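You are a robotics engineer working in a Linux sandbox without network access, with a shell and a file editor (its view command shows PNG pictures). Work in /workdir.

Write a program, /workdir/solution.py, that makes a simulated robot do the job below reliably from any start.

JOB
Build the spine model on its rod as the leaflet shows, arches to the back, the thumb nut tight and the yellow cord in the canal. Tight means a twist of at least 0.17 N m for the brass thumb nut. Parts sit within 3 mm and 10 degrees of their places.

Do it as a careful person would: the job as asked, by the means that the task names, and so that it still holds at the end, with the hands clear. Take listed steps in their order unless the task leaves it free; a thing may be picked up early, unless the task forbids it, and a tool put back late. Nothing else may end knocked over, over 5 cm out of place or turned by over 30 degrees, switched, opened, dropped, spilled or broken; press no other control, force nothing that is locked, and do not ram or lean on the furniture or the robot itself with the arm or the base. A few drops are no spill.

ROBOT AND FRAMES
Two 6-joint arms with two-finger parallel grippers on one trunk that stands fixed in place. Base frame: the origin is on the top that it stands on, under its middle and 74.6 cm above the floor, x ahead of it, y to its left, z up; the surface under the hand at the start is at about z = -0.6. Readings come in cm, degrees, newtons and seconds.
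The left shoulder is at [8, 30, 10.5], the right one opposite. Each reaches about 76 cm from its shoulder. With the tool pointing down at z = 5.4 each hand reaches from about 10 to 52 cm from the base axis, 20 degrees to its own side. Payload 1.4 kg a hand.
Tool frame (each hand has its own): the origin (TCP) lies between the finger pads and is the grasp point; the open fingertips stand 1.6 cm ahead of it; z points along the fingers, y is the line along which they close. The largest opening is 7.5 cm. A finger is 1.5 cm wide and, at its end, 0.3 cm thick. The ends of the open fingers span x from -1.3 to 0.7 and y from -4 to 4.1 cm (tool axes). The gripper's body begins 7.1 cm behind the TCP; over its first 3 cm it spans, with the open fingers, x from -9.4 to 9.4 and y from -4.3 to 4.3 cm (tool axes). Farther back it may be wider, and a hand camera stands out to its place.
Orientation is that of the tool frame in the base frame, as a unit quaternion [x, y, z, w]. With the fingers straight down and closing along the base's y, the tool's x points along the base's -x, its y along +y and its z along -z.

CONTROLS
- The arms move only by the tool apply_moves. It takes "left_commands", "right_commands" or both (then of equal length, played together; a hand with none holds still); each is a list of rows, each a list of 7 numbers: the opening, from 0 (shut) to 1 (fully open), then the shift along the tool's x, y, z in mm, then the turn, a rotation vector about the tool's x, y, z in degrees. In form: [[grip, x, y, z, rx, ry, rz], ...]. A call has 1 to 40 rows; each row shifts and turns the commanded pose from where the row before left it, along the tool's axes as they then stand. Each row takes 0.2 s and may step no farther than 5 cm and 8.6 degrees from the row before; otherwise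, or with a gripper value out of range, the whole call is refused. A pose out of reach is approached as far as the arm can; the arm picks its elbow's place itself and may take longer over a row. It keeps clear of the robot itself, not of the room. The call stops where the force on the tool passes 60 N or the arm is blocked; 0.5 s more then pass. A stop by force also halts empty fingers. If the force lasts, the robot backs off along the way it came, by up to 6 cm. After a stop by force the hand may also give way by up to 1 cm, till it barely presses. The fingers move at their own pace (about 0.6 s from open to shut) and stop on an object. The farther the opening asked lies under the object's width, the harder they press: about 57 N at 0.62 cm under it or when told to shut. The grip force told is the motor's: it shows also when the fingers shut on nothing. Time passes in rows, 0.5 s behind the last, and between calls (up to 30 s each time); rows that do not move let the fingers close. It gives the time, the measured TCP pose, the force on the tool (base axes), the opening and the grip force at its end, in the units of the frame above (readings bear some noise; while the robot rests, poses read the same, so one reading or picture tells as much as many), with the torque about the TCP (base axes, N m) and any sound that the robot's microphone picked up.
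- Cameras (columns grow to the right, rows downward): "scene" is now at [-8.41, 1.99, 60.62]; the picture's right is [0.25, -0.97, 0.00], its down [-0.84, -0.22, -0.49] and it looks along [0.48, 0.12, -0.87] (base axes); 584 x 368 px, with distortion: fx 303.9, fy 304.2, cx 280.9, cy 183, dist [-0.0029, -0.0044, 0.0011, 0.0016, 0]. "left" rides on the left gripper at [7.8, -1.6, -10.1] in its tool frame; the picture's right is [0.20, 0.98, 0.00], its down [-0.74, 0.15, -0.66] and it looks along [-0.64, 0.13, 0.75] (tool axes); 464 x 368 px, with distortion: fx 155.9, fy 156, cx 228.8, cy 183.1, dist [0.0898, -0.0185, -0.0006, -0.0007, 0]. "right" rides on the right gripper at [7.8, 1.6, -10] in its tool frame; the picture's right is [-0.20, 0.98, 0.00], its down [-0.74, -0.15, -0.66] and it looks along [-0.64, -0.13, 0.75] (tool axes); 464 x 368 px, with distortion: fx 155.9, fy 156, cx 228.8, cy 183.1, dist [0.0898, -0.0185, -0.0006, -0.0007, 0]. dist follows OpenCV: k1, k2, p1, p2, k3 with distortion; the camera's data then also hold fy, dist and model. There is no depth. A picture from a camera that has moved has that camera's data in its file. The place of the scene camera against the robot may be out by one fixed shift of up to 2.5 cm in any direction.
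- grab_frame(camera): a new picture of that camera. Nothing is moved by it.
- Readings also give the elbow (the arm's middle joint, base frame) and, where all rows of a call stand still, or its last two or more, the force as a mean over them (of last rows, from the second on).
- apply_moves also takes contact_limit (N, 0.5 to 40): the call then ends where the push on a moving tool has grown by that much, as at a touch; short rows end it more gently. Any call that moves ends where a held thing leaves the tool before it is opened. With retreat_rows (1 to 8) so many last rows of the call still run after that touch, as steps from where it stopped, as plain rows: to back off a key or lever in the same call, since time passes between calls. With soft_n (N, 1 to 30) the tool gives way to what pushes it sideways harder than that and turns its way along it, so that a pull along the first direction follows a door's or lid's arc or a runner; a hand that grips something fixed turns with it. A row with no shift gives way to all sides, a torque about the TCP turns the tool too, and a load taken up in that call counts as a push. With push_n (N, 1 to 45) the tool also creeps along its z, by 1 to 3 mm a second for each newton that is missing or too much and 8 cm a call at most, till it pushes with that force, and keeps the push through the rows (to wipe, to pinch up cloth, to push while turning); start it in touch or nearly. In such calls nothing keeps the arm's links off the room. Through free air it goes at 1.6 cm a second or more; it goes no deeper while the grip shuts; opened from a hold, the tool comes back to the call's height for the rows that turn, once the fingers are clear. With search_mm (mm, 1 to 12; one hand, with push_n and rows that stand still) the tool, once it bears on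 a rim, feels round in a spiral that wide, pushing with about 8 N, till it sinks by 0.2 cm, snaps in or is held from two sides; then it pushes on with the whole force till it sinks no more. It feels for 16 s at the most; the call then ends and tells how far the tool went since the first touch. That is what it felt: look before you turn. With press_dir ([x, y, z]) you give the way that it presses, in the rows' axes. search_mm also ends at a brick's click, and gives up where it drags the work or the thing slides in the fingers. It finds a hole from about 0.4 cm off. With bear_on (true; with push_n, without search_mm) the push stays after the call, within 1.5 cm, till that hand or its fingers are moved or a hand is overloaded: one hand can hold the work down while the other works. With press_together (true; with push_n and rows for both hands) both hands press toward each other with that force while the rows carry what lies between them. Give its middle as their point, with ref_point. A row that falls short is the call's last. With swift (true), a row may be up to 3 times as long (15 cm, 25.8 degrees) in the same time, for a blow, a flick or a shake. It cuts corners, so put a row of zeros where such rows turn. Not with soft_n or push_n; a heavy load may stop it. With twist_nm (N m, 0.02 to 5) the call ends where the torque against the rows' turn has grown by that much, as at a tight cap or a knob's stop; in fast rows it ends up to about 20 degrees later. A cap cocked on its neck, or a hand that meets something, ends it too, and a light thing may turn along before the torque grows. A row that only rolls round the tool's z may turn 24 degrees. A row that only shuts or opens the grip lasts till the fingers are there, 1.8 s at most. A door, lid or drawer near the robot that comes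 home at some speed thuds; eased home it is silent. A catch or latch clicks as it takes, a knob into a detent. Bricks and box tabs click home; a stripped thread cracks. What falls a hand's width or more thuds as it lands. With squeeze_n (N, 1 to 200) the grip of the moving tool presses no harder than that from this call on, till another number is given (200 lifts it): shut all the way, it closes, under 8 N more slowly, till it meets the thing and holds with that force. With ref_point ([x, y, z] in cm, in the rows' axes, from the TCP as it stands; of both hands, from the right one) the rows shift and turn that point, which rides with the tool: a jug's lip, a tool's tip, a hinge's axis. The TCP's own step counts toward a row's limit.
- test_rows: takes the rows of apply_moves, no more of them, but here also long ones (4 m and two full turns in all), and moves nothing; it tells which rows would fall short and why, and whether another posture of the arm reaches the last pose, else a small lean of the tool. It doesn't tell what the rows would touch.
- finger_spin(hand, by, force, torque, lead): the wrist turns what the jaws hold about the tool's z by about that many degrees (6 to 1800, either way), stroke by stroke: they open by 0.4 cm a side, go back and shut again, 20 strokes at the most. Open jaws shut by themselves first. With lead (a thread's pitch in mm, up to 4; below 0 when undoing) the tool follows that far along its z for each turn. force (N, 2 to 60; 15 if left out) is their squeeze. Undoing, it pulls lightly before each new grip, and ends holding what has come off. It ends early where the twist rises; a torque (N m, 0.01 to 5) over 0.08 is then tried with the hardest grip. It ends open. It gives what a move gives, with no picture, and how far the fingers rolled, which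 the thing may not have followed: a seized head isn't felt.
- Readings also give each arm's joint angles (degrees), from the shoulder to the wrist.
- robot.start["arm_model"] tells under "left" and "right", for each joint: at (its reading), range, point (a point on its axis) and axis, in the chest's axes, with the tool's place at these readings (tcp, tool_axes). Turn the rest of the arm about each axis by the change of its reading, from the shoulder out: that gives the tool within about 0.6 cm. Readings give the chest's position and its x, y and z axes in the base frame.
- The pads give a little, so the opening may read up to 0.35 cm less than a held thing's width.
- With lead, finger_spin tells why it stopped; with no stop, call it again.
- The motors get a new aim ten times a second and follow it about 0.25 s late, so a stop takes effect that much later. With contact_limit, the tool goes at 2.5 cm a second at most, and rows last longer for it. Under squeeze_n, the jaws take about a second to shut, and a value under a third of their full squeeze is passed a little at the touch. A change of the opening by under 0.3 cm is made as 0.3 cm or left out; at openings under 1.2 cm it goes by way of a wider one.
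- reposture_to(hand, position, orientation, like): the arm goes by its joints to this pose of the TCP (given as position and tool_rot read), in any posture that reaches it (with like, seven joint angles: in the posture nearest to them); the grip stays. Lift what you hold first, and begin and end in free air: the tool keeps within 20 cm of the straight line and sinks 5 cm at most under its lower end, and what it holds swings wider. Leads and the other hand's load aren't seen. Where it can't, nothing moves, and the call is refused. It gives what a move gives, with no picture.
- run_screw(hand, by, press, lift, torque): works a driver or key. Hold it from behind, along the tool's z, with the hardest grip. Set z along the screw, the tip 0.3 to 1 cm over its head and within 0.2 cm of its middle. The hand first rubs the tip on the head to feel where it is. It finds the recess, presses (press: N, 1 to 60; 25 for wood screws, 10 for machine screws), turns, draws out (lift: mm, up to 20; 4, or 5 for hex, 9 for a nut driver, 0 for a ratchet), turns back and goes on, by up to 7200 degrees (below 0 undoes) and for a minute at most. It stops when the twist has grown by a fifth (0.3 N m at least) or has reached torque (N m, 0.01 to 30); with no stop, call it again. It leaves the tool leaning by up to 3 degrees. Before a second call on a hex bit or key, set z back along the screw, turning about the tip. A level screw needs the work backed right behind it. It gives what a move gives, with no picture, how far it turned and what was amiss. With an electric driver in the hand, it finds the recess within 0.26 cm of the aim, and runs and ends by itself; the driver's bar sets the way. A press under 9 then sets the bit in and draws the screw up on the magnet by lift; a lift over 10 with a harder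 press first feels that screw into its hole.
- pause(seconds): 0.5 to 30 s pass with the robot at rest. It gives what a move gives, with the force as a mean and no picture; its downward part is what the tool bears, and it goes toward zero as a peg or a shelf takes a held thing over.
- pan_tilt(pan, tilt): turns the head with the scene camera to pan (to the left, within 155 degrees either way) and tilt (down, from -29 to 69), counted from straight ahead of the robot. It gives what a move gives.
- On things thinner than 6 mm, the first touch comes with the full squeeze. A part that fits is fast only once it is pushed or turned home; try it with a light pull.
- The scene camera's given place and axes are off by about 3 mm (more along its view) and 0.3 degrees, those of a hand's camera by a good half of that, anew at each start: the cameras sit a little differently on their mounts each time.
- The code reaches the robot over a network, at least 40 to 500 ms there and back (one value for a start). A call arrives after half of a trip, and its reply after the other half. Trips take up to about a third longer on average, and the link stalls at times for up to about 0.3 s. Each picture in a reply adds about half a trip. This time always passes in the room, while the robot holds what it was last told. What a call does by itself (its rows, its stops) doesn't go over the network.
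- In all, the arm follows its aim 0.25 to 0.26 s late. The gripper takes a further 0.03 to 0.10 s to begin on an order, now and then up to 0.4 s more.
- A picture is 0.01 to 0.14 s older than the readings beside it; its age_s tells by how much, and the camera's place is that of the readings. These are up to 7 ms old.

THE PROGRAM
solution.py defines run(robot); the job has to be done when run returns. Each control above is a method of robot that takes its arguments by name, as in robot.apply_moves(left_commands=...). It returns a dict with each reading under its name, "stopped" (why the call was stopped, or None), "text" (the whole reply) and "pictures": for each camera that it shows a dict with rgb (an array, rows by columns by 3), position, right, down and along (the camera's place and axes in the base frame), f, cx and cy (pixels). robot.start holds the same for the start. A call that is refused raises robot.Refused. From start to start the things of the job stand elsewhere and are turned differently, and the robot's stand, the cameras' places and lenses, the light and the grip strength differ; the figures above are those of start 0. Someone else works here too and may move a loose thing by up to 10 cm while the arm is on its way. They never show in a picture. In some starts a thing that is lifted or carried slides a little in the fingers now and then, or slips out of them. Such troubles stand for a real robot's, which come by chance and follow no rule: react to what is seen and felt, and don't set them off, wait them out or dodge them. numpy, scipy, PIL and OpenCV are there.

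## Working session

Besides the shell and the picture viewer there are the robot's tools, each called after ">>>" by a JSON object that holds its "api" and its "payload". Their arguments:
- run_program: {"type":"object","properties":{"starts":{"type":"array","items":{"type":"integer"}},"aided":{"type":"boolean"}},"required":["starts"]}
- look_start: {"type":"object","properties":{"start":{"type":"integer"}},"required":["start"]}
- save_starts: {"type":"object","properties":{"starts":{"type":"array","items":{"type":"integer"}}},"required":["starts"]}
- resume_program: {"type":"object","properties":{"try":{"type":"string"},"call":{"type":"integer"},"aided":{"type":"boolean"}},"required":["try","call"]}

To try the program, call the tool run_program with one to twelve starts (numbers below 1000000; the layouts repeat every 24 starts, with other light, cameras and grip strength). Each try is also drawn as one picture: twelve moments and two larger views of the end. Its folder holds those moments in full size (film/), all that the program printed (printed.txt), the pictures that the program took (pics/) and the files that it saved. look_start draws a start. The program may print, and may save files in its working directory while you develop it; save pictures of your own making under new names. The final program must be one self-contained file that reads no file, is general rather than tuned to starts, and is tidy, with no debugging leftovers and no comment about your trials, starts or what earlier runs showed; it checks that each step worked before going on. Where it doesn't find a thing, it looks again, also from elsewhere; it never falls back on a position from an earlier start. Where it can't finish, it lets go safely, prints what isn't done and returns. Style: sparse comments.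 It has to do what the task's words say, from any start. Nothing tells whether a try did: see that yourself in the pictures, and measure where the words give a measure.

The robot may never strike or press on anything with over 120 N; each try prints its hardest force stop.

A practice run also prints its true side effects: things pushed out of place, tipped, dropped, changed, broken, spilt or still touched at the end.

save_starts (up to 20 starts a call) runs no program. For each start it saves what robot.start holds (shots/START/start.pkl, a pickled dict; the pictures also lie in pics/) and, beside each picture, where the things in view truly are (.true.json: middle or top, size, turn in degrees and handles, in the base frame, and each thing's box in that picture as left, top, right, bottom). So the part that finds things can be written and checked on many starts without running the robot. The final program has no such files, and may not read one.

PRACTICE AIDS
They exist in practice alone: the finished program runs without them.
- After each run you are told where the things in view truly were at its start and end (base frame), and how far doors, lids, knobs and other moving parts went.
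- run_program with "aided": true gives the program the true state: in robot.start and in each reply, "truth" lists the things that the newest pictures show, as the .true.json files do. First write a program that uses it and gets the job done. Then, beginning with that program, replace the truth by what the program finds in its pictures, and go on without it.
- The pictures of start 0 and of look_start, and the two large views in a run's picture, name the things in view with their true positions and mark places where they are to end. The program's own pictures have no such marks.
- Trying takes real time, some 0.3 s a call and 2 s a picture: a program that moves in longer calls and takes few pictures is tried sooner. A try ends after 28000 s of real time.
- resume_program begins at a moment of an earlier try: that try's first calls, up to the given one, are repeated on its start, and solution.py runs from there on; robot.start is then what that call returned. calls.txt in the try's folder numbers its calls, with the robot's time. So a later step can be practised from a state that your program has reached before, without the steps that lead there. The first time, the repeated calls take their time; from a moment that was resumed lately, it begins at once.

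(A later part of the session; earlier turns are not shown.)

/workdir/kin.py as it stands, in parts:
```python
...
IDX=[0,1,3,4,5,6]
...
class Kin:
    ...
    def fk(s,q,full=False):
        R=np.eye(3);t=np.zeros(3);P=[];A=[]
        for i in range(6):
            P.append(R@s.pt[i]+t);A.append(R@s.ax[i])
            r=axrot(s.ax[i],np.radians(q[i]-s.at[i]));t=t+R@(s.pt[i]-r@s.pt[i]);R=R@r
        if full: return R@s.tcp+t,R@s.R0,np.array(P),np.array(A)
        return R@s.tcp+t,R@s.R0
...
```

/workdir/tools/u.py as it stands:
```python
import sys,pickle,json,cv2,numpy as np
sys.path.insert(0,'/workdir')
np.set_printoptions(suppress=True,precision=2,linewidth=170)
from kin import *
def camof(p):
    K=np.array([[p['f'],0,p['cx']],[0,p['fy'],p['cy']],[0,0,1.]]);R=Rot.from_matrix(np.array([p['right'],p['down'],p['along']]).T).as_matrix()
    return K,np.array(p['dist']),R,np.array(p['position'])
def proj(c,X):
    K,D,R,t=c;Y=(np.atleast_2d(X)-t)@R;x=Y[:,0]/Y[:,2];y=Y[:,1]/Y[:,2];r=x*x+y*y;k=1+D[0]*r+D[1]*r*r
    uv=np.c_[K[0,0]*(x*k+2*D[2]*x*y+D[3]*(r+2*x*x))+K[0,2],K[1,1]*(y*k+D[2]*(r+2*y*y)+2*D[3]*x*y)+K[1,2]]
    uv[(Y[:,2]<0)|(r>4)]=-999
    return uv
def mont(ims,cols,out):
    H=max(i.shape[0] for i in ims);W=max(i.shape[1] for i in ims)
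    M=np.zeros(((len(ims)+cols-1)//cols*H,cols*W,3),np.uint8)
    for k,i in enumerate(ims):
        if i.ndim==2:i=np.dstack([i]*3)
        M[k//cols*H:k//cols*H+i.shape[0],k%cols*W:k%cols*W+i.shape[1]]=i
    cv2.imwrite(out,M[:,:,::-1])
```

View /workdir/v/a.png

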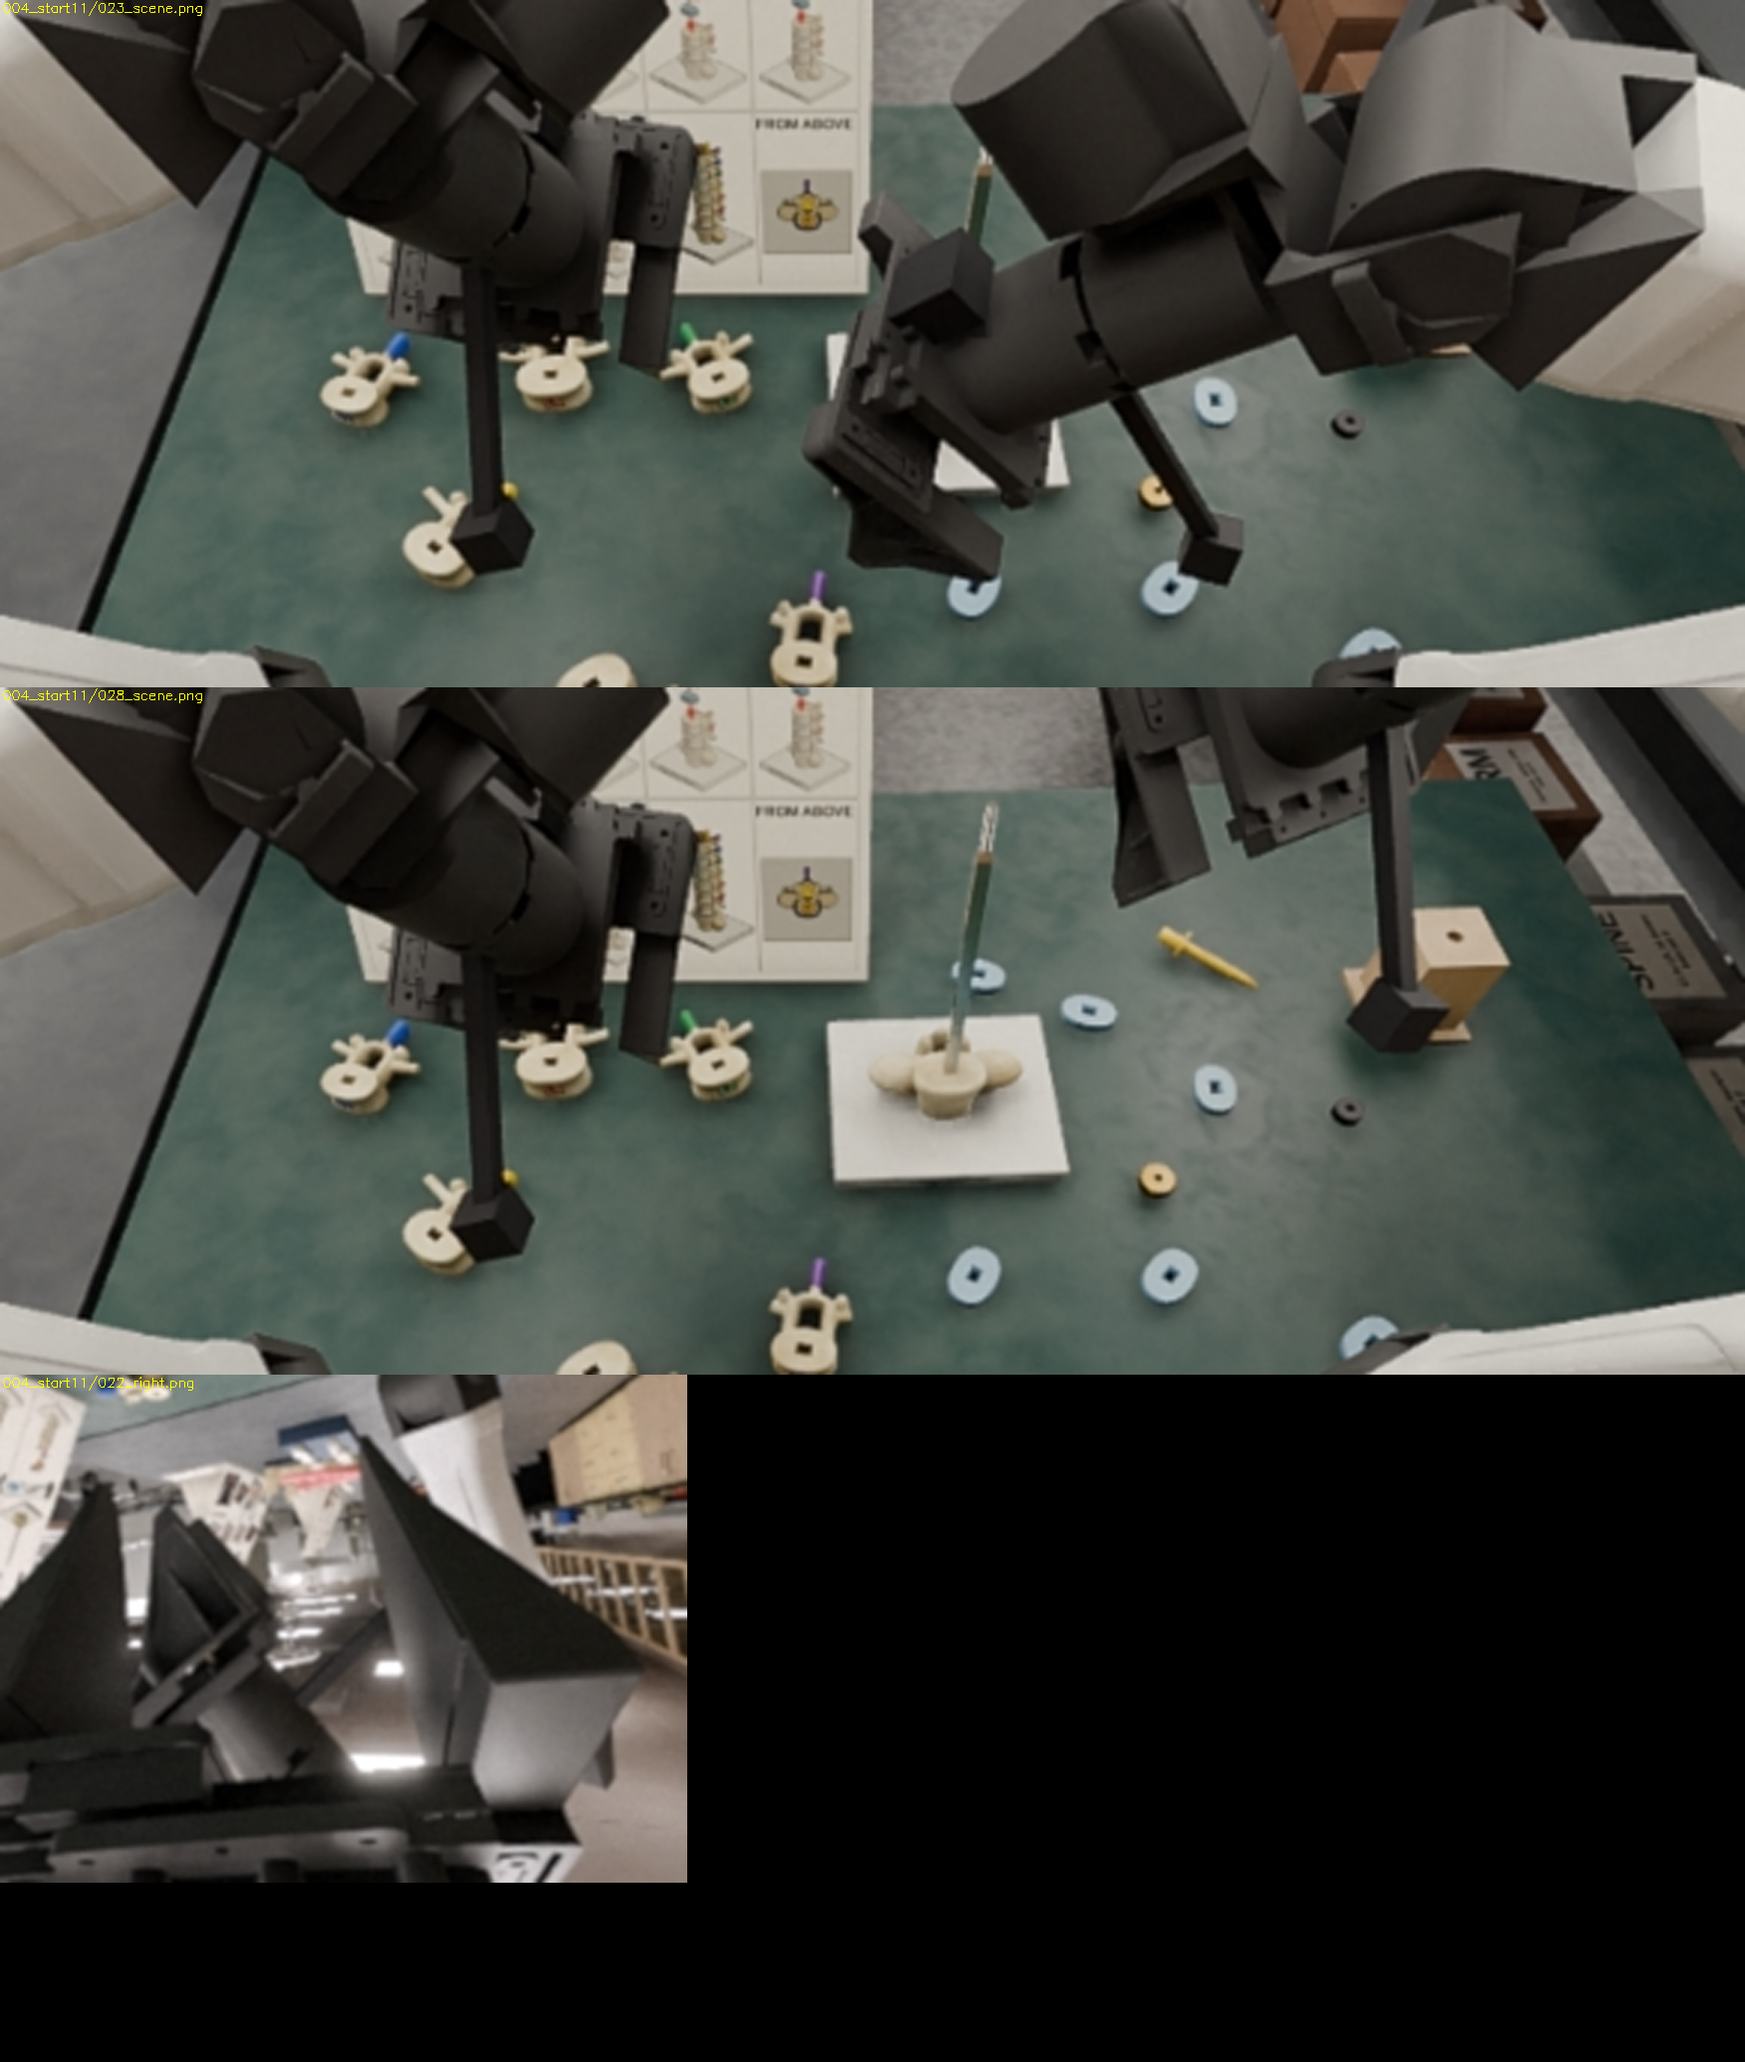

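View /workdir/v/b.png

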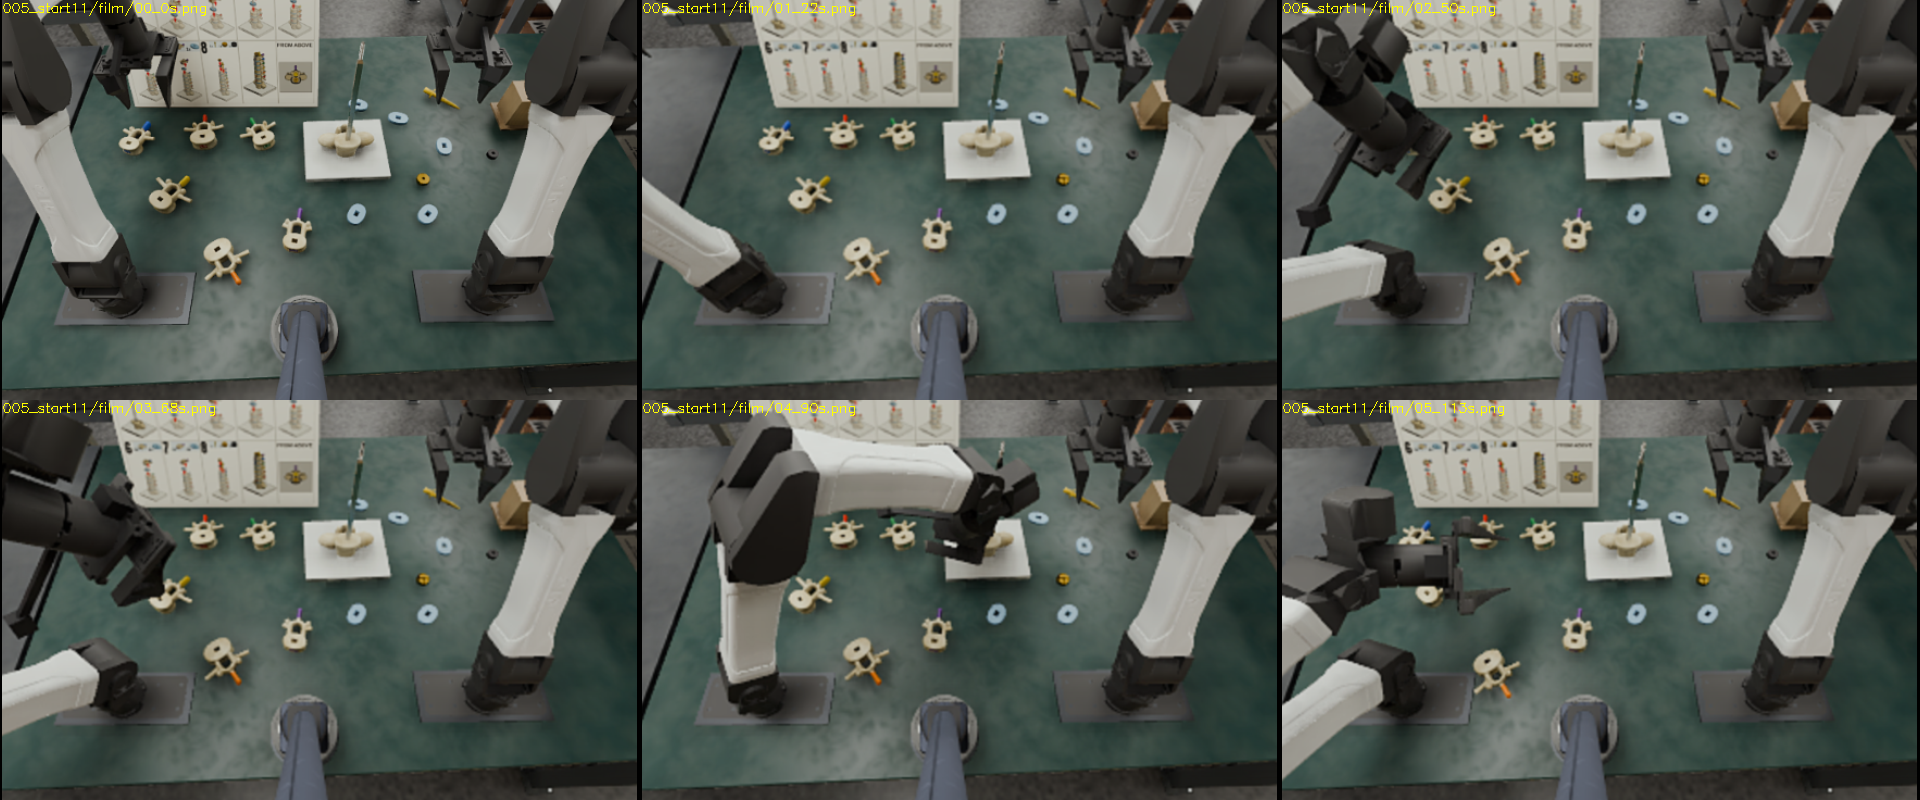

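```bash
cd /workdir; grep . runs/005_start11/printed.txt | sed 's/ op .*None//; s/\[\]//' | cut -c1-170 | sed -n '1,40p;52,64p'
```

```text
left go [30. 30. 18.] err [-0.11  0.01  0.01] [-0.3 -0.1  0.3] F [ 0.9 -1.   1.5] q [-2.000e-01 -1.480e+01  1.047e+02  7.000e+01  8.970e+01  1.000e-01] 1.4 
left go [27.8  52.87 12.03] err [-0.22 -0.32 -0.12] [-0.2 -0.3 -0.8] F [-1.3 -2.6 -1.9] q [-49.3  10.6  93.5  69.6  92.9  35.1] 4.8 
left go [35.69 29.6  20.54] err [-0.06  0.22 -0.3 ] [0.1 0.3 1.2] F [-1.2  0.9 -1.5] q [ -4.9  -8.8  96.8  66.3  71.6 -37.1] 9.3 
left go [27.9  16.98 22.09] err [-0.06  0.08 -0.16] [-0.3 -0.  -0.5] F [0.6 0.8 0.1] q [ 40.4 -11.2  94.1  75.9 101.  -15.2] 11.3 
left go [19.78 15.51 26.96] err [-0.06 -0.06  0.21] [-0.6 -0.1 -0.4] F [ 1.2 -0.2  1.1] q [ 57.6 -27.8  94.4  80.4 111.2  32.8] 13.4 
left go [21.85 12.3  22.56] err [-0.19  0.18  0.45] [ 0.1 -0.6 -0.4] F [-0.5 -0.1  1.4] q [ 49.2 -27.7 105.6  66.7  99.8  34.6] 14.8 
left go [37.37 30.18 21.38] err [-0.17  0.21 -0.23] [-0.1 -0.1  0.4] F [-1.6 -1.7 -2.2] q [ -0.9  -7.2  93.5  70.5  75.4 -72.4] 17.7 
left go [35.67 50.08 22.87] err [ 0.12 -0.11 -0.02] [ 0.2 -0.2 -1. ] F [-2.4 -1.5 -3.5] q [-40.7   4.1  79.9  66.   76.7   6.9] 22.1 
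left go [32.28 19.68 17.32] err [-0.16  0.12  0.09] [-0.6 -0.1  0.4] F [-2.2  1.1 -2.2] q [ 23.4   7.8  84.4  83.7  87.1 -24.2] 25.8 
left go [17.65 39.23 16.99] err [-0.06  0.17  0.22] [ 0.2  0.3 -0.5] F [ 1.7 -0.9  1.8] q [-36.9 -39.4 120.1  74.4  97.5  21.8] 30.0 
left go [39.9  22.46 14.39] err [-0.33  0.41  0.26] [ 0.  -0.1  0.6] F [-1.5  0.4 -0.7] q [ 17.   18.3  77.8  79.9  88.4 -51.1] 34.7 
left go [32.45 17.53 16.9 ] err [ 0.12  0.25 -0.15] [-0.2  0.5 -0.4] F [ 3.8 -0.6  3.1] q [ 22.8  -9.2 104.5  58.8  85.8  -2.9] 37.0 
left go [17.74 20.74 14.96] err [-0.02 -0.14  0.23] [-0.8  0.1  0.5] F [2.2 0.  2.2] q [ 41.4 -23.9 116.3  80.1  88.1 -16.9] 39.2 
left go [32.24 33.52 10.62] err [-0.41 -0.14  0.04] [-0.4  0.4 -0.8] F [-1.8 -2.1 -1.6] q [-12.6   4.6 103.9  70.3  89.5  30.1] 43.1 
left go [27.65 45.76 15.2 ] err [ 0.2  -0.16 -0.02] [-0.4  0.3 -1.2] F [2.8 0.7 2. ] q [-39.9 -10.8 108.4  64.5  94.3  48.2] 45.7 
left go [19.7  28.88 13.87] err [ 0.26 -0.13  0.46] [-0.9 -0.5  0.6] F [1.3 0.5 2. ] q [ 16.1 -29.3 121.6  77.7  96.1 -12. ] 50.0 
left go [30.63 41.83 19.95] err [ 0.02 -0.2  -0.03] [ 0.2 -0.   0.2] F [-3.5 -2.3 -3.1] q [-18.8  -2.7  89.8  81.1  88.9 -50.3] 52.4 
left go [20.03 54.49 24.92] err [ 0.12 -0.14 -0.14] [-0.1  0.6 -0.6] F [ 0.5 -1.  -2. ] q [-62.8  -4.6  81.   79.3  84.9  -0.2] 56.1 
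left go [24.54 33.66  9.35] err [-0.09  0.23  0.18] [-0.3  0.2 -0.3] F [1.9 0.9 2.5] q [-22.  -53.7 148.8  42.3  81.9  13.1] 58.9 
left go [39.98 23.27 26.83] err [-0.08 -0.12  0.07] [-0.8  0.1  0.5] F [-0.1 -0.9  0. ] q [14.6  1.8 72.7 71.6 95.7 -3.3] 61.6 
left go [24.07 44.71  9.56] err [0.07 0.16 0.47] [ 0.4 -0.2  0. ] F [-0.2 -0.6  2.1] q [-39.4  -8.5 117.1  60.4  89.5  -1.5] 64.7 
left go [18.19 21.57 20.8 ] err [-0.27  0.06 -0.41] [ 0.1  1.2 -0.2] F [-0.5  0.2 -2.8] q [ 34.2 -43.5 115.4  75.8  84.8 -17.3] 68.5 
left go [36.53 43.49 21.64] err [ 0.09 -0.44  0.  ] [-0.3  0.2 -1. ] F [-2.5 -3.1 -4. ] q [-29.8  -3.   90.1  62.2  78.1   6.4] 71.8 
left go [16.88 53.4  20.34] err [ 0.39 -0.11  0.13] [ 0.1 -0.4 -0.6] F [-0.4 -1.3 -0.9] q [-61.5  -7.5  92.9  76.5  96.7   9.9] 74.4 
left go [18.86 33.94 12.02] err [-0.18  0.36  0.35] [ 0.2  0.3 -0.5] F [1.1 2.3 1.8] q [-29.9 -28.5 125.6  77.9  90.5  38.5] 76.9 
left go [16.15 19.52 13.03] err [-0.21  0.36 -0.24] [0.5 0.6 0.6] F [ 0.2  0.8 -2. ] q [ 59.1 -34.2 127.7  73.1  93.9 -29.8] 82.5 
left go [38.85 46.25 23.1 ] err [-17.46 -20.74  -8.23] [-46.  -24.2 127.5] F [-1.3 -0.1 -1. ] q [ 31.8 -26.1 119.1  87.3  89.8 -95.4] 84.6 
left go [17.95 27.49 10.97] err [10.72 -2.53  5.98] [  18.3    9.4 -164. ] F [-1.3  0.  -1.3] q [  29.5  -17.2  111.4   83.   100.  -117.1] 86.1 
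left go [22.21 16.2  24.56] err [ 5.73  9.36 -6.41] [  41.6   -2.2 -160.1] F [-0.9  0.4 -2.4] q [  29.   -17.3  108.5   87.5  100.  -117.4] 87.1 
left go [25.74 41.46 12.28] err [ 10.84 -39.96  -3.54] [  40.8   -0.9 -160.8] F [-3.9  6.1  1.2] q [ 59.7  28.3  87.9  52.  124.5 -44.4] 90.0 
left go [35.66 14.66 10.95] err [-9.96  5.91 -8.64] [  49.1  -13.8 -155.3] F [-1.1 -8.3  8.6] q [  27.1  -25.   148.9   43.6   78.7 -117.9] 93.0 
left go [38.17 38.76 11.45] err [-11.35 -35.89  -9.42] [  42.5    7.9 -158.5] F [-1.9  6.2  1.8] q [ 66.5  24.4 103.4  54.9 105.3 -66.9] 95.7 
left go [30.79 38.5   9.67] err [  2.62 -36.88  -6.17] [  42.     2.7 -155. ] F [ 1.  -0.6  0.6] q [  49.3    7.5  123.8   25.1   84.2 -116.8] 97.9 
left go [31.76 41.79 12.44] err [  1.64 -40.36  -8.88] [  -9.9  -31.9 -111.5] F [-0.4  0.1  1. ] q [  49.5    7.6  123.8   24.8   84.6 -117.4] 98.8 
left go [30.51 22.75 17.39] err [-12.9  -12.38 -14.25] [  -7.5  -36.2 -112. ] F [ 0.9 -1.9  2.4] q [ 44.7 -47.  168.   12.1  58.  -54. ] 101.8 
left go [16.63 14.24 13.44] err [  1.08  -3.3  -11.09] [-17.1 -62.  -71.2] F [-2.  -8.4  9.2] q [ 27.2 -23.9 159.1  28.3  33.  -98.2] 103.4 
left go [19.92 22.47 19.37] err [  0.9   -4.07 -11.73] [ -4.7 -49.5 -76.1] F [-0.8 -1.  -1.2] q [ 20.8 -73.  162.7  43.8  56.3 -82.4] 105.5 
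left go [28. 26. 20.] err [ -4.98 -12.66  -6.69] [ -3.9 -48.3 -75.6] F [-1.2  1.1 -2. ] q [ 18.4 -56.8 156.9  24.2  38.8 -66.3] 107.3 
left go [31. 26. 20.] err [ -8.02 -15.28  -5.15] [ -4.2 -48.3 -76. ] F [-0.4  2.2 -1.9] q [ 29.4 -54.1 154.7  17.8  47.6 -58.2] 108.2 
left go [28. 26. 20.] err [ -4.43 -13.03  -5.96] [ -3.7 -49.6 -75.5] F [-1.  -3.  -0.5] q [ 18.9 -55.4 156.1  21.9  38.9 -65.5] 109.3 
left go [28. 26. 20.] err [ -4.76 -12.9   -5.74] [ -4.5 -49.4 -75.7] F [0.6 1.9 1.6] q [ 18.1 -56.  155.5  23.7  37.7 -66. ] 121.6 
left go [28. 26. 20.] err [ -4.69 -12.88  -5.87] [ -4.1 -49.1 -75.7] F [1.7 2.3 3.1] q [ 25.2 -70.2 165.7  11.1  50.4 -51.9] 122.7 
left go [28. 26. 20.] err [ -4.93 -12.83  -6.56] [ -4.5 -48.4 -75.5] F [-1.4 -2.4 -1.9] q [ 18.5 -56.4 156.9  23.3  38.4 -65.6] 123.9 
left go [28. 26. 20.] err [ -4.8  -12.79  -6.49] [ -4.4 -49.  -76.1] F [ 0.9  0.8 -1.7] q [ 31.9 -56.3 152.4  27.8  59.4 -60.8] 125.0 
left go [28. 26. 20.] err [ -4.81 -12.83  -5.86] [ -4.2 -48.8 -75.4] F [-1.7 -1.6  1.8] q [ 18.3 -56.1 155.4  24.3  38.3 -65.8] 126.2 
left go [28. 26. 20.] err [ -4.77 -12.87  -5.96] [ -4.1 -49.1 -75.4] F [-1.9 -2.3 -0.5] q [  7.8 -51.2 159.8  16.7  19.  -70.4] 127.5 
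left go [28. 26. 20.] err [ -4.88 -12.77  -6.53] [ -4.5 -48.8 -75.9] F [ 0.5  0.1 -1.5] q [ 17.7 -56.1 156.8  23.7  37.4 -66.8] 128.7 
left go [28. 26. 20.] err [ -4.6  -12.84  -5.77] [ -4.4 -49.2 -75.5] F [ 0.  -0.6  0.4] q [ 18.7 -58.1 157.1  24.   38.4 -76.9] 129.8 
left go [28. 26. 20.] err [ -4.93 -12.74  -6.73] [ -4.1 -48.5 -76.1] F [-0.6 -2.2 -1.8] q [ 18.1 -56.2 157.   23.7  38.  -66.8] 131.1 
left go [28. 26. 20.] err [ -4.97 -12.77  -6.54] [ -4.  -48.8 -75.9] F [-1.3 -0.4 -1.2] q [ 17.  -53.7 155.2  23.6  37.1 -56.3] 132.2 
left go [28. 26. 20.] err [ -4.85 -12.94  -5.84] [ -4.5 -49.  -75.4] F [1.1 0.8 2.4] q [ 18.5 -56.2 155.7  23.6  38.2 -65.3] 133.4 
left go [28.1 26.  20. ] err [ -4.95 -12.94  -5.84] [ -4.5 -49.  -75.4] F [1.3 0.6 1. ] q [ 18.6 -56.2 155.7  23.6  38.3 -65.3] 134.4 
left go [28.2 26.  20. ] err [ -5.14 -13.04  -5.86] [ -4.6 -48.9 -75.7] F [1.3 1.5 1. ] q [ 19.  -56.2 155.7  23.6  38.5 -65.2] 135.2 
```

```bash
cd /workdir; cat > tools/sfm.py <<'E'
from u import *
import itertools,scipy.sparse as sp
def skew(v):
    o=np.zeros(v.shape[:-1]+(3,3));o[...,0,1]=-v[...,2];o[...,0,2]=v[...,1];o[...,1,0]=v[...,2];o[...,1,2]=-v[...,0];o[...,2,0]=-v[...,1];o[...,2,1]=v[...,0];return o
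def sfm(D):
    masks={}
    for s in ('left','right'):
        g=[cv2.cvtColor(d['pic']['rgb'],cv2.COLOR_RGB2GRAY) for d in D if d['side']==s]
        if not g: continue
        m=np.full((368,464),255,np.uint8)
        P=np.array([[190,140],[205,255],[255,245],[265,155],[365,270],[330,335],[285,368],[140,368],[72,230]])
        if s=='right':P[:,0]=458-P[:,0]
        cv2.fillPoly(m,[P],0);masks[s]=m
    sift=cv2.SIFT_create(900,contrastThreshold=0.02,enable_precise_upscale=True)
    F=[];C=[camof(d['pic']) for d in D]
    for d,c in zip(D,C):
        k,de=sift.detectAndCompute(cv2.cvtColor(d['pic']['rgb'],cv2.COLOR_RGB2GRAY),masks.get(d['side']))
        xy=cv2.undistortPointsIter(np.array([a.pt for a in k])[:,None],c[0],c[1],None,None,(3,30,1e-6))[:,0]
        F.append((xy,np.sqrt(de/de.sum(1,keepdims=True))))
    par={}
    def find(a):
        while par.setdefault(a,a)!=a: par[a]=par[par[a]];a=par[a]
        return a
    for i,j in itertools.combinations(range(len(D)),2):
        if C[i][2][:,2]@C[j][2][:,2]<0.6:continue
        S=F[i][1]@F[j][1].T;b=S.argmax(1);s1=S[np.arange(len(b)),b];mut=S.argmax(0)[b]==np.arange(len(b));S[np.arange(len(b)),b]=0
        ok=mut&((1-s1)<0.6*(1-S.max(1)));a=np.where(ok)[0];b=b[ok]
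        if len(a)<15:continue
        E,inl=cv2.findEssentialMat(F[i][0][a],F[j][0][b],np.eye(3),cv2.RANSAC,0.99,0.8/156)
        inl=inl.ravel()>0
        if inl.sum()<14:continue
        for x,y in zip(a[inl],b[inl]):par[find((i,x))]=find((j,y))
    tr={}
    for a in list(par):tr.setdefault(find(a),[]).append(a)
    tr=[t for t in tr.values() if len(t)>=3 and len({a for a,b in t})==len(t)]
    ci=np.array([a for t in tr for a,b in t]);pi=np.array([k for k,t in enumerate(tr) for _ in t]);ob=np.array([F[a][0][b] for t in tr for a,b in t])
    R=np.array([c[2] for c in C]);T=np.array([c[3] for c in C]);T0=T.copy();R0=R.copy()
    ob=np.c_[ob,np.ones(len(ob))];ob/=np.linalg.norm(ob,axis=1)[:,None]
    # homogeneous points
    H=[];cen=np.array([25,0,20.])
    for k in range(len(tr)):
        m=pi==k;d=np.einsum('nij,nj->ni',R[ci[m]],ob[m]);o=(T[ci[m]]-cen)/50;best=None
        for w in np.r_[0.02,np.linspace(.1,4,40)]:
            h=o[0]*w+d[0];v=h-o*w;v/=np.linalg.norm(v,axis=1)[:,None];e=np.linalg.norm(v-d,axis=1).sum()
            if best is None or e<best[0]:best=(e,np.r_[h,w])
        H.append(best[1]/np.linalg.norm(best[1]))
    H=np.array(H);n=len(C);m=len(H)
    for it in range(40):
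        sc=max(0.002,0.06*0.75**it)
        o=(T[ci]-cen)/50;v=H[pi,:3]-o*H[pi,3:];nv=np.linalg.norm(v,axis=1);u=v/nv[:,None];d=np.einsum('nij,nj->ni',R[ci],ob)
        r=u-d;e=np.linalg.norm(r,axis=1);w=1/(1+(e/sc)**2)/0.002**2
        Pj=(np.eye(3)-u[:,:,None]*u[:,None])/nv[:,None,None]
        Jp=np.concatenate([Pj,-(Pj@o[:,:,None])],2);Jc=np.concatenate([skew(d),-Pj*H[pi,3][:,None,None]/50],2)
        U=np.zeros((n,6,6));np.add.at(U,ci,np.einsum('n,nki,nkj->nij',w,Jc,Jc));gc=np.zeros((n,6));np.add.at(gc,ci,np.einsum('n,nki,nk->ni',w,Jc,r))
        U+=np.diag([1/.1**2]*3+[1.]*3);gc[:,3:]+=T-T0;gc[:,:3]+=Rot.from_matrix(R@R0.transpose(0,2,1)).as_rotvec()/.1**2
        V=np.zeros((m,4,4));np.add.at(V,pi,np.einsum('n,nki,nkj->nij',w,Jp,Jp));gp=np.zeros((m,4));np.add.at(gp,pi,np.einsum('n,nki,nk->ni',w,Jp,r))
        V+=np.eye(4)*(300 if it<15 else 20)+1e6*H[:,:,None]*H[:,None];Vi=np.linalg.inv(V)
        W=np.zeros((n,6,m,4));W[ci,:,pi,:]=np.einsum('n,nki,nkj->nij',w,Jc,Jp)
        Y=np.einsum('aimj,mjk->aimk',W,Vi,optimize=True).reshape(n*6,-1);W=W.reshape(n*6,-1)
        S=sp.block_diag(U).toarray()-Y@W.T;dc=np.linalg.solve(S,-(gc.ravel()-Y@gp.ravel()))
        dp=np.einsum('mij,mj->mi',Vi,-gp-(W.T@dc).reshape(m,4));dc=dc.reshape(n,6)
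        R=Rot.from_rotvec(dc[:,:3]).as_matrix()@R;T=T+dc[:,3:];H+=dp;H/=np.linalg.norm(H,axis=1)[:,None]
    cnt=np.bincount(ci[e<.006],minlength=n)
    print('pts',m,'obs',len(e),'med px',np.median(e)*156)
    return R,T,cnt,H[:,:3]/H[:,3:]*50+cen,np.array([np.sqrt(np.diag(np.linalg.inv(S[6*i:6*i+6,6*i:6*i+6]))) for i in range(n)])
if __name__=='__main__':
    r=sys.argv[1];D=pickle.load(open(r+'/D.pkl','rb'));o=sfm(D);pickle.dump(o,open('v/sfm_'+r.split('/')[-1]+'.pkl','wb'))
E
export OMP_NUM_THREADS=1; time (python3 tools/sfm.py runs/005_start11 & python3 tools/sfm.py runs/005_start59; wait)
python3 - <<'E'
import sys;sys.path.insert(0,'tools')
from u import *
r='005_start11';D=pickle.load(open(f'runs/{r}/D.pkl','rb'));R,T,cnt,X,sd=pickle.load(open(f'v/sfm_{r}.pkl','rb'))
for i,d in enumerate(D):
    if 12<i<49 or 62<i<84:continue
    c=camof(d['pic']);s=d['side'];Rt=Rot.from_quat(d['rd'][s+'_tool_rot']).as_matrix();p=np.array(d['rd'][s+'_position'])
    E=R[i]@c[2].T;pt=E@(p-c[3])+T[i]
    print(i,s[0],cnt[i],'rot(tool)',Rt.T@np.degrees(Rot.from_matrix(E).as_rotvec()),'dTCP',pt-p,'q',np.array(d['rd'][s+'_joint angles'])[IDX].round(),sd[i,3:].max().round(2))
E
```

```text
pts 2128 obs 13521 med px 0.14896138220294447
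pts 2164 obs 12781 med px 0.15570266543215902
0 l 0 rot(tool) [0. 0. 0.] dTCP [ 0.  0. -0.] q [-49.  11.  94.  70.  93.  35.] 1.0
1 l 66 rot(tool) [ 0.33 -0.45  0.62] dTCP [-0.07 -0.31  0.15] q [ -5.  -9.  97.  66.  72. -37.] 0.07
2 l 108 rot(tool) [-0.37 -0.13  1.19] dTCP [-0.13 -0.12 -0.15] q [ 40. -11.  94.  76. 101. -15.] 0.05
3 l 85 rot(tool) [-0.61 -0.09  1.63] dTCP [-0.24 -0.08 -0.26] q [ 58. -28.  94.  80. 111.  33.] 0.07
4 l 70 rot(tool) [-0.48 -0.05  1.73] dTCP [-0.22 -0.11 -0.22] q [ 49. -28. 106.  67. 100.  35.] 0.05
5 l 83 rot(tool) [-0.12 -0.63  0.92] dTCP [-0.11 -0.53  0.08] q [ -1.  -7.  94.  70.  75. -72.] 0.07
6 l 2 rot(tool) [1.82 0.76 0.78] dTCP [ 0.27 -0.47 -0.04] q [-41.   4.  80.  66.  77.   7.] 0.99
7 l 103 rot(tool) [-0.06 -0.24  0.71] dTCP [ 0.15 -0.25  0.11] q [ 23.   8.  84.  84.  87. -24.] 0.06
8 l 13 rot(tool) [-0.29  2.4   1.2 ] dTCP [ 0.16 -0.88  0.19] q [-37. -39. 120.  74.  98.  22.] 0.4
9 l 59 rot(tool) [-0.18 -0.19  0.67] dTCP [ 0.15 -0.31  0.21] q [ 17.  18.  78.  80.  88. -51.] 0.06
10 l 103 rot(tool) [0.02 0.08 1.03] dTCP [ 0.01 -0.15  0.03] q [ 23.  -9. 104.  59.  86.  -3.] 0.05
11 l 60 rot(tool) [-0.59 -0.08  1.06] dTCP [ 0.09  0.02 -0.34] q [ 41. -24. 116.  80.  88. -17.] 0.07
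12 l 4 rot(tool) [-7.45 -2.9  -9.59] dTCP [-1.3   2.82  0.44] q [-13.   5. 104.  70.  90.  30.] 0.9
49 r 109 rot(tool) [ 0.53  1.44 -0.51] dTCP [-0.24 -0.29 -0.07] q [ -1. -34. 115.  82.  82. -44.] 0.04
50 r 73 rot(tool) [-0.1   0.78 -0.56] dTCP [-0.14  0.38 -0.12] q [-25. -30. 112.  82.  90. -44.] 0.06
51 r 68 rot(tool) [0.12 1.   0.28] dTCP [-0.13 -0.09 -0.62] q [-45.   6.  71.  67.  72.  -7.] 0.25
52 r 117 rot(tool) [ 1.4   0.42 -0.07] dTCP [-0.   -0.35 -0.04] q [-14. -15. 107.  64.  66.   6.] 0.04
53 r 76 rot(tool) [ 0.17  1.17 -0.24] dTCP [-0.28 -0.1   0.19] q [-10. -13.  99.  83.  84. -49.] 0.04
54 r 36 rot(tool) [ 1.33 -0.21 -0.25] dTCP [-0.02 -0.23 -0.2 ] q [-22. -23. 120.  41.  98.  55.] 0.09
55 r 45 rot(tool) [-1.07  0.44  0.41] dTCP [-0.32  0.65 -0.67] q [-54. -26.  89.  80.  83. -54.] 0.14
56 r 212 rot(tool) [ 0.82  1.41 -0.82] dTCP [-0.3  -0.34 -0.24] q [  7. -34. 106.  70.  92. -28.] 0.03
57 r 14 rot(tool) [-0.33  0.8  -0.33] dTCP [-0.01  0.53 -0.18] q [-38. -34. 122.  70.  92. -31.] 0.33
58 r 116 rot(tool) [-0.1   1.25  0.09] dTCP [-0.36 -0.04 -0.07] q [-20. -20. 109.  60.  71. -55.] 0.04
59 r 86 rot(tool) [ 1.35  1.59 -0.5 ] dTCP [ 0.03 -0.61  0.08] q [ 21. -27. 116.  83.  88. -26.] 0.04
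60 r 62 rot(tool) [ 1.97  0.24 -1.2 ] dTCP [ 0.15 -0.67 -0.01] q [ 17. -25. 124.  55. 104.  17.] 0.06
61 r 165 rot(tool) [ 1.31  0.47 -0.42] dTCP [-0.11 -0.31 -0.4 ] q [ -6. -47. 128.  63.  66.  -3.] 0.03
62 r 8 rot(tool) [ 1.06  1.18 -0.29] dTCP [ 1.36  0.3  -0.14] q [-71. -12. 102.  80.  88.  28.] 0.47
84 r 50 rot(tool) [ 0.6   0.82 -0.35] dTCP [-0.    0.03  0.37] q [-22.  11.  78.  79.  98.  -7.] 0.09
85 r 396 rot(tool) [ 1.54  1.12 -0.67] dTCP [-0.17 -0.5  -0.21] q [  7. -30. 112.  64.  83. -11.] 0.02
86 r 366 rot(tool) [ 1.49  1.12 -0.61] dTCP [-0.15 -0.5  -0.21] q [  6. -30. 112.  63.  82. -11.] 0.02
87 r 368 rot(tool) [ 1.38  1.16 -0.83] dTCP [-0.21 -0.41 -0.2 ] q [  7. -30. 113.  63.  82. -11.] 0.02
88 r 375 rot(tool) [ 1.41  1.12 -0.82] dTCP [-0.18 -0.41 -0.17] q [  8. -29. 113.  63.  83. -10.] 0.01
89 r 378 rot(tool) [ 1.43  1.13 -0.62] dTCP [-0.18 -0.47 -0.21] q [  6. -30. 113.  64.  82. -12.] 0.02
90 r 377 rot(tool) [ 1.36  1.14 -0.76] dTCP [-0.2 -0.4 -0.2] q [  6. -30. 112.  64.  82. -11.] 0.02
91 r 358 rot(tool) [ 1.41  1.12 -0.65] dTCP [-0.16 -0.51 -0.2 ] q [  7. -31. 114.  63.  82. -11.] 0.02
92 r 378 rot(tool) [ 1.38  1.14 -0.8 ] dTCP [-0.17 -0.41 -0.2 ] q [  7. -30. 114.  63.  82. -10.] 0.02
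93 r 377 rot(tool) [ 1.45  1.15 -0.62] dTCP [-0.16 -0.47 -0.2 ] q [  7. -30. 112.  63.  82. -11.] 0.02
94 r 379 rot(tool) [ 1.39  1.16 -0.81] dTCP [-0.19 -0.4  -0.2 ] q [  7. -30. 112.  64.  83. -11.] 0.02
95 r 369 rot(tool) [ 1.44  1.13 -0.59] dTCP [-0.18 -0.47 -0.18] q [  7. -30. 114.  62.  82. -11.] 0.02
96 r 392 rot(tool) [ 1.49  1.15 -0.59] dTCP [-0.16 -0.49 -0.2 ] q [  7. -30. 113.  63.  82. -11.] 0.02
97 r 382 rot(tool) [ 1.33  1.15 -0.91] dTCP [-0.17 -0.39 -0.19] q [  7. -30. 113.  63.  83. -11.] 0.02
real	0m38.235s
user	1m10.172s
sys	0m1.317s
```

```bash
cd /workdir; cat > tools/fitk.py <<'E'
from u import *
from scipy.optimize import least_squares
def load(r):
    D=pickle.load(open(f'runs/{r}/D.pkl','rb'));R,T,cnt,X,sd=pickle.load(open(f'v/sfm_{r}.pkl','rb'));st=pickle.load(open(f'runs/{r}/start.pkl','rb'))
    K={s:Kin(st,s) for s in('left','right')};O=[]
    for i,d in enumerate(D):
        s=d['side'];q=np.array(d['rd'][s+'_joint angles'])[IDX];c=camof(d['pic']);p=np.array(d['rd'][s+'_position']);Rt=Rot.from_quat(d['rd'][s+'_tool_rot']).as_matrix()
        pf,Rf,P,A=K[s].fk(q,True)
        ms=[(0,0),(1.5,(P[1]+P[2])/2),(1.,(P[2]+P[3])/2),(.5,P[4]),(.4,P[5]),(.7,(P[5]+pf)/2)]
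        tau=np.array([sum(m*A[j]@np.cross(x-P[j],[0,0,-.098]) for m,x in ms[j:]) for j in range(6)])
        O.append(dict(i=i,s=s,q=q,R=R[i],T=T[i],ok=cnt[i]>45 and sd[i,3:].max()<.1 and p[2]>6,Rc=Rt.T@c[2],tc=Rt.T@(c[3]-p),tau=tau,dp=pf-p,dR=np.degrees(Rot.from_matrix(Rf@Rt.T).as_rotvec()),P=P,A=A,c=c,p=p,Rt=Rt))
    return O,K
if __name__=='__main__':
  for r in sys.argv[1:]:
    O,K=load(r)
    for s in ('left','right'):
        o=[a for a in O if a['s']==s and a['ok']]
        print(r,s,len(o),'fk',np.abs([a['dp'] for a in o]).max(0),np.abs([a['dR'] for a in o]).max(0),'tc',np.mean([a['tc'] for a in o],0),np.std([a['tc'] for a in o],0))
        def cols(a,mode):
            c=a['c'][3];J=np.r_[a['A'].T,np.cross(a['A'],c-a['P']).T*np.pi/180]
            def rig(Rm,o): return np.c_[np.r_[Rm,np.cross(Rm.T,c-o).T*np.pi/180],np.r_[np.zeros((3,3)),Rm]]
            C={'G':rig(np.eye(3),np.r_[K[s].base,0]),'sc':np.r_[0,0,0,(c-[25,0,20])/100][:,None],'X':rig(a['Rt'],a['p']),'off':J,'tau':(J*a['tau'])[:,1:5],'gain':J*(a['q']-[0,0,100,60,90,0])/57,'sgn':(J*np.tanh(a['tau']/.03))[:,4:5]}
            return [(k,C[k]) for k in mode]
        y=np.concatenate([np.r_[np.degrees(Rot.from_matrix(a['R']@a['c'][2].T).as_rotvec()),a['T']-a['c'][3]] for a in o])
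        for mode in (['G','sc','X'],['G','sc','X','off'],['G','sc','X','off','tau'],['G','sc','X','off','tau','sgn'],['G','sc','X','off','tau','sgn','gain']):
            A=np.vstack([np.hstack([c for k,c in cols(a,mode)]) for a in o]);w=np.tile([10,10,10,20,20,20],len(o))
            pr=np.concatenate([{'G':[1,1,1,.5,.5,.5],'sc':[2],'X':[.2,.2,.2,.2,.2,.2],'off':[3]*6,'tau':[1]*4,'gain':[2]*6,'sgn':[1]}[k] for k in mode])
            x=np.linalg.solve((A.T*w*w)@A+np.diag(1/pr**2),(A.T*w*w)@y);e=(y-A@x).reshape(-1,6)
            print('  ',mode[-1],'rms',e.std(0));k0=0
            if len(mode)>3:
              t=''
              for k,c in cols(o[0],mode):t+=f' {k}{x[k0:k0+c.shape[1]]}';k0+=c.shape[1]
              print('      ',t)
E
python3 tools/fitk.py 005_start11 005_start59
```

```text
005_start11 left 25 fk [0.05 0.04 0.07] [0.13 0.14 0.07] tc [  7.8   -1.58 -10.04] [0.02 0.02 0.02]
   X rms [0.35 0.5  0.73 0.08 0.1  0.18]
   off rms [0.29 0.4  0.58 0.07 0.12 0.2 ]
        G[-1.69 -1.26 -0.06  0.38 -0.46 -0.99] sc[-1.1] X[-0.34  0.51 -0.01  0.01  0.01 -0.38] off[ 0.53  1.53 -1.26  1.33  1.16 -0.4 ]
   tau rms [0.24 0.31 0.35 0.07 0.11 0.14]
        G[-1.38 -1.6  -0.09  0.64 -0.31 -0.39] sc[-0.44] X[-0.7  -0.22 -0.02 -0.19  0.08 -0.08] off[ 0.85  1.23  2.47  0.58  0.58 -0.17] tau[-0.02 -0.43  0.53  4.7 ]
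   sgn rms [0.23 0.32 0.34 0.07 0.1  0.14]
        G[-1.33 -1.5  -0.09  0.6  -0.32 -0.38] sc[-0.37] X[-0.7  -0.23 -0.02 -0.18  0.09 -0.09] off[ 0.84  1.16  2.55  0.54  0.55 -0.18] tau[-0.02 -0.44  0.54  5.36] sgn[-0.17]
   gain rms [0.16 0.2  0.24 0.05 0.08 0.1 ]
        G[-1.02 -1.   -0.06  0.74 -1.23 -0.86] sc[2.02] X[-0.68 -0.12 -0.01 -0.26  0.09 -0.42] off[ 0.5  -1.01  8.53  1.91 -0.03 -1.23] tau[ 0.14 -1.41 -0.53 -1.11] sgn[-0.07] gain[-0.78 -1.64 -0.78 -2.88 -2.08 -0.79]
005_start11 right 34 fk [0.04 0.05 0.06] [0.13 0.11 0.12] tc [  7.88   1.61 -10.07] [0.02 0.02 0.01]
   X rms [0.73 0.22 0.22 0.11 0.14 0.16]
   off rms [0.11 0.1  0.12 0.04 0.06 0.04]
        G[-0.44 -1.66  0.01  1.39 -0.37 -0.73] sc[0.04] X[ 0.   -0.21 -0.02 -0.2   0.23 -0.26] off[ 0.08  0.15 -0.2   2.65  1.14 -0.36]
   tau rms [0.05 0.06 0.12 0.04 0.05 0.04]
        G[-0.48 -1.73  0.01  1.43 -0.42 -0.37] sc[-0.12] X[-0.07 -0.22 -0.02 -0.15  0.24 -0.14] off[ 0.05 -0.21  0.84  1.88  1.13 -0.37] tau[ 0.06 -0.06  0.36  0.79]
   sgn rms [0.05 0.06 0.13 0.04 0.05 0.04]
        G[-0.47 -1.7   0.01  1.41 -0.41 -0.37] sc[-0.09] X[-0.06 -0.22 -0.02 -0.15  0.23 -0.14] off[ 0.07 -0.22  0.81  1.89  1.14 -0.36] tau[ 0.06 -0.05  0.35  0.41] sgn[0.06]
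   gain rms [0.04 0.05 0.12 0.04 0.05 0.04]
        G[-0.46 -1.7   0.    1.39 -0.44 -0.34] sc[-0.27] X[-0.09 -0.13 -0.02 -0.08  0.23 -0.07] off[ 0.04  1.   -0.1   1.92  1.16 -0.39] tau[-0.14  0.07  0.36  1.26] sgn[0.06] gain[-0.02  1.69  0.19  0.03  0.61 -0.06]
005_start59 left 11 fk [0.04 0.04 0.06] [0.11 0.15 0.08] tc [  7.79  -1.57 -10.04] [0.02 0.02 0.01]
   X rms [0.46 0.2  0.21 0.08 0.08 0.13]
   off rms [0.1  0.14 0.17 0.05 0.05 0.04]
        G[ 0.38 -1.79  0.1   0.32 -0.66 -0.51] sc[-0.37] X[ 0.05 -0.28 -0.01 -0.33  0.16 -0.15] off[-0.87  0.28 -0.45  1.5  -0.52 -0.56]
   tau rms [0.09 0.09 0.13 0.04 0.04 0.03]
        G[ 0.51 -2.13  0.11  0.47 -0.52 -0.37] sc[-0.72] X[ 0.   -0.2  -0.01 -0.27  0.15 -0.07] off[-0.98  0.04 -1.91  1.47 -0.82 -0.57] tau[ 0.08  0.3  -0.06  0.74]
   sgn rms [0.09 0.09 0.13 0.04 0.04 0.03]
        G[ 0.51 -2.13  0.11  0.47 -0.51 -0.37] sc[-0.72] X[-0.   -0.2  -0.01 -0.28  0.15 -0.07] off[-0.97  0.04 -1.92  1.48 -0.82 -0.56] tau[ 0.08  0.3  -0.07  0.52] sgn[0.03]
   gain rms [0.08 0.06 0.1  0.04 0.03 0.03]
        G[ 0.44 -1.91  0.11  0.38 -0.58 -0.27] sc[-0.81] X[-0.02 -0.16 -0.01 -0.19  0.17 -0.07] off[-0.97  0.69 -1.96  1.17 -0.71 -0.66] tau[-0.05  0.32 -0.    0.43] sgn[0.02] gain[ 0.06  1.09  0.26  0.28  0.14 -0.24]
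005_start59 right 33 fk [0.05 0.04 0.04] [0.12 0.13 0.16] tc [  7.89   1.61 -10.07] [0.02 0.02 0.02]
   X rms [0.66 0.2  0.24 0.11 0.13 0.16]
   off rms [0.1  0.09 0.14 0.04 0.04 0.05]
        G[-0.05 -1.72  0.06  1.45 -0.25 -0.7 ] sc[-0.17] X[-0.13  0.01 -0.01 -0.11  0.08 -0.11] off[ 0.54  0.04 -0.34  2.84  1.16 -0.15]
   tau rms [0.07 0.04 0.14 0.03 0.04 0.05]
        G[-0.01 -1.75  0.06  1.45 -0.29 -0.49] sc[-0.36] X[-0.15  0.03 -0.01 -0.07  0.08  0.  ] off[ 0.52 -0.16 -0.84  2.49  1.17 -0.18] tau[0.04 0.13 0.19 0.65]
   sgn rms [0.07 0.04 0.14 0.03 0.04 0.05]
        G[-0.01 -1.73  0.06  1.44 -0.28 -0.49] sc[-0.35] X[-0.15  0.03 -0.01 -0.07  0.08  0.  ] off[ 0.53 -0.16 -0.85  2.49  1.17 -0.17] tau[0.04 0.13 0.19 0.38] sgn[0.04]
   gain rms [0.06 0.04 0.13 0.03 0.04 0.05]
        G[-0.01 -1.72  0.06  1.45 -0.22 -0.5 ] sc[-0.19] X[-0.17  0.08 -0.01 -0.04  0.09 -0.01] off[ 0.51 -0.2  -0.45  2.55  1.18 -0.23] tau[0.04 0.07 0.1  0.78] sgn[0.03] gain[-0.1  -0.09 -0.05 -0.26  0.24 -0.16]
```

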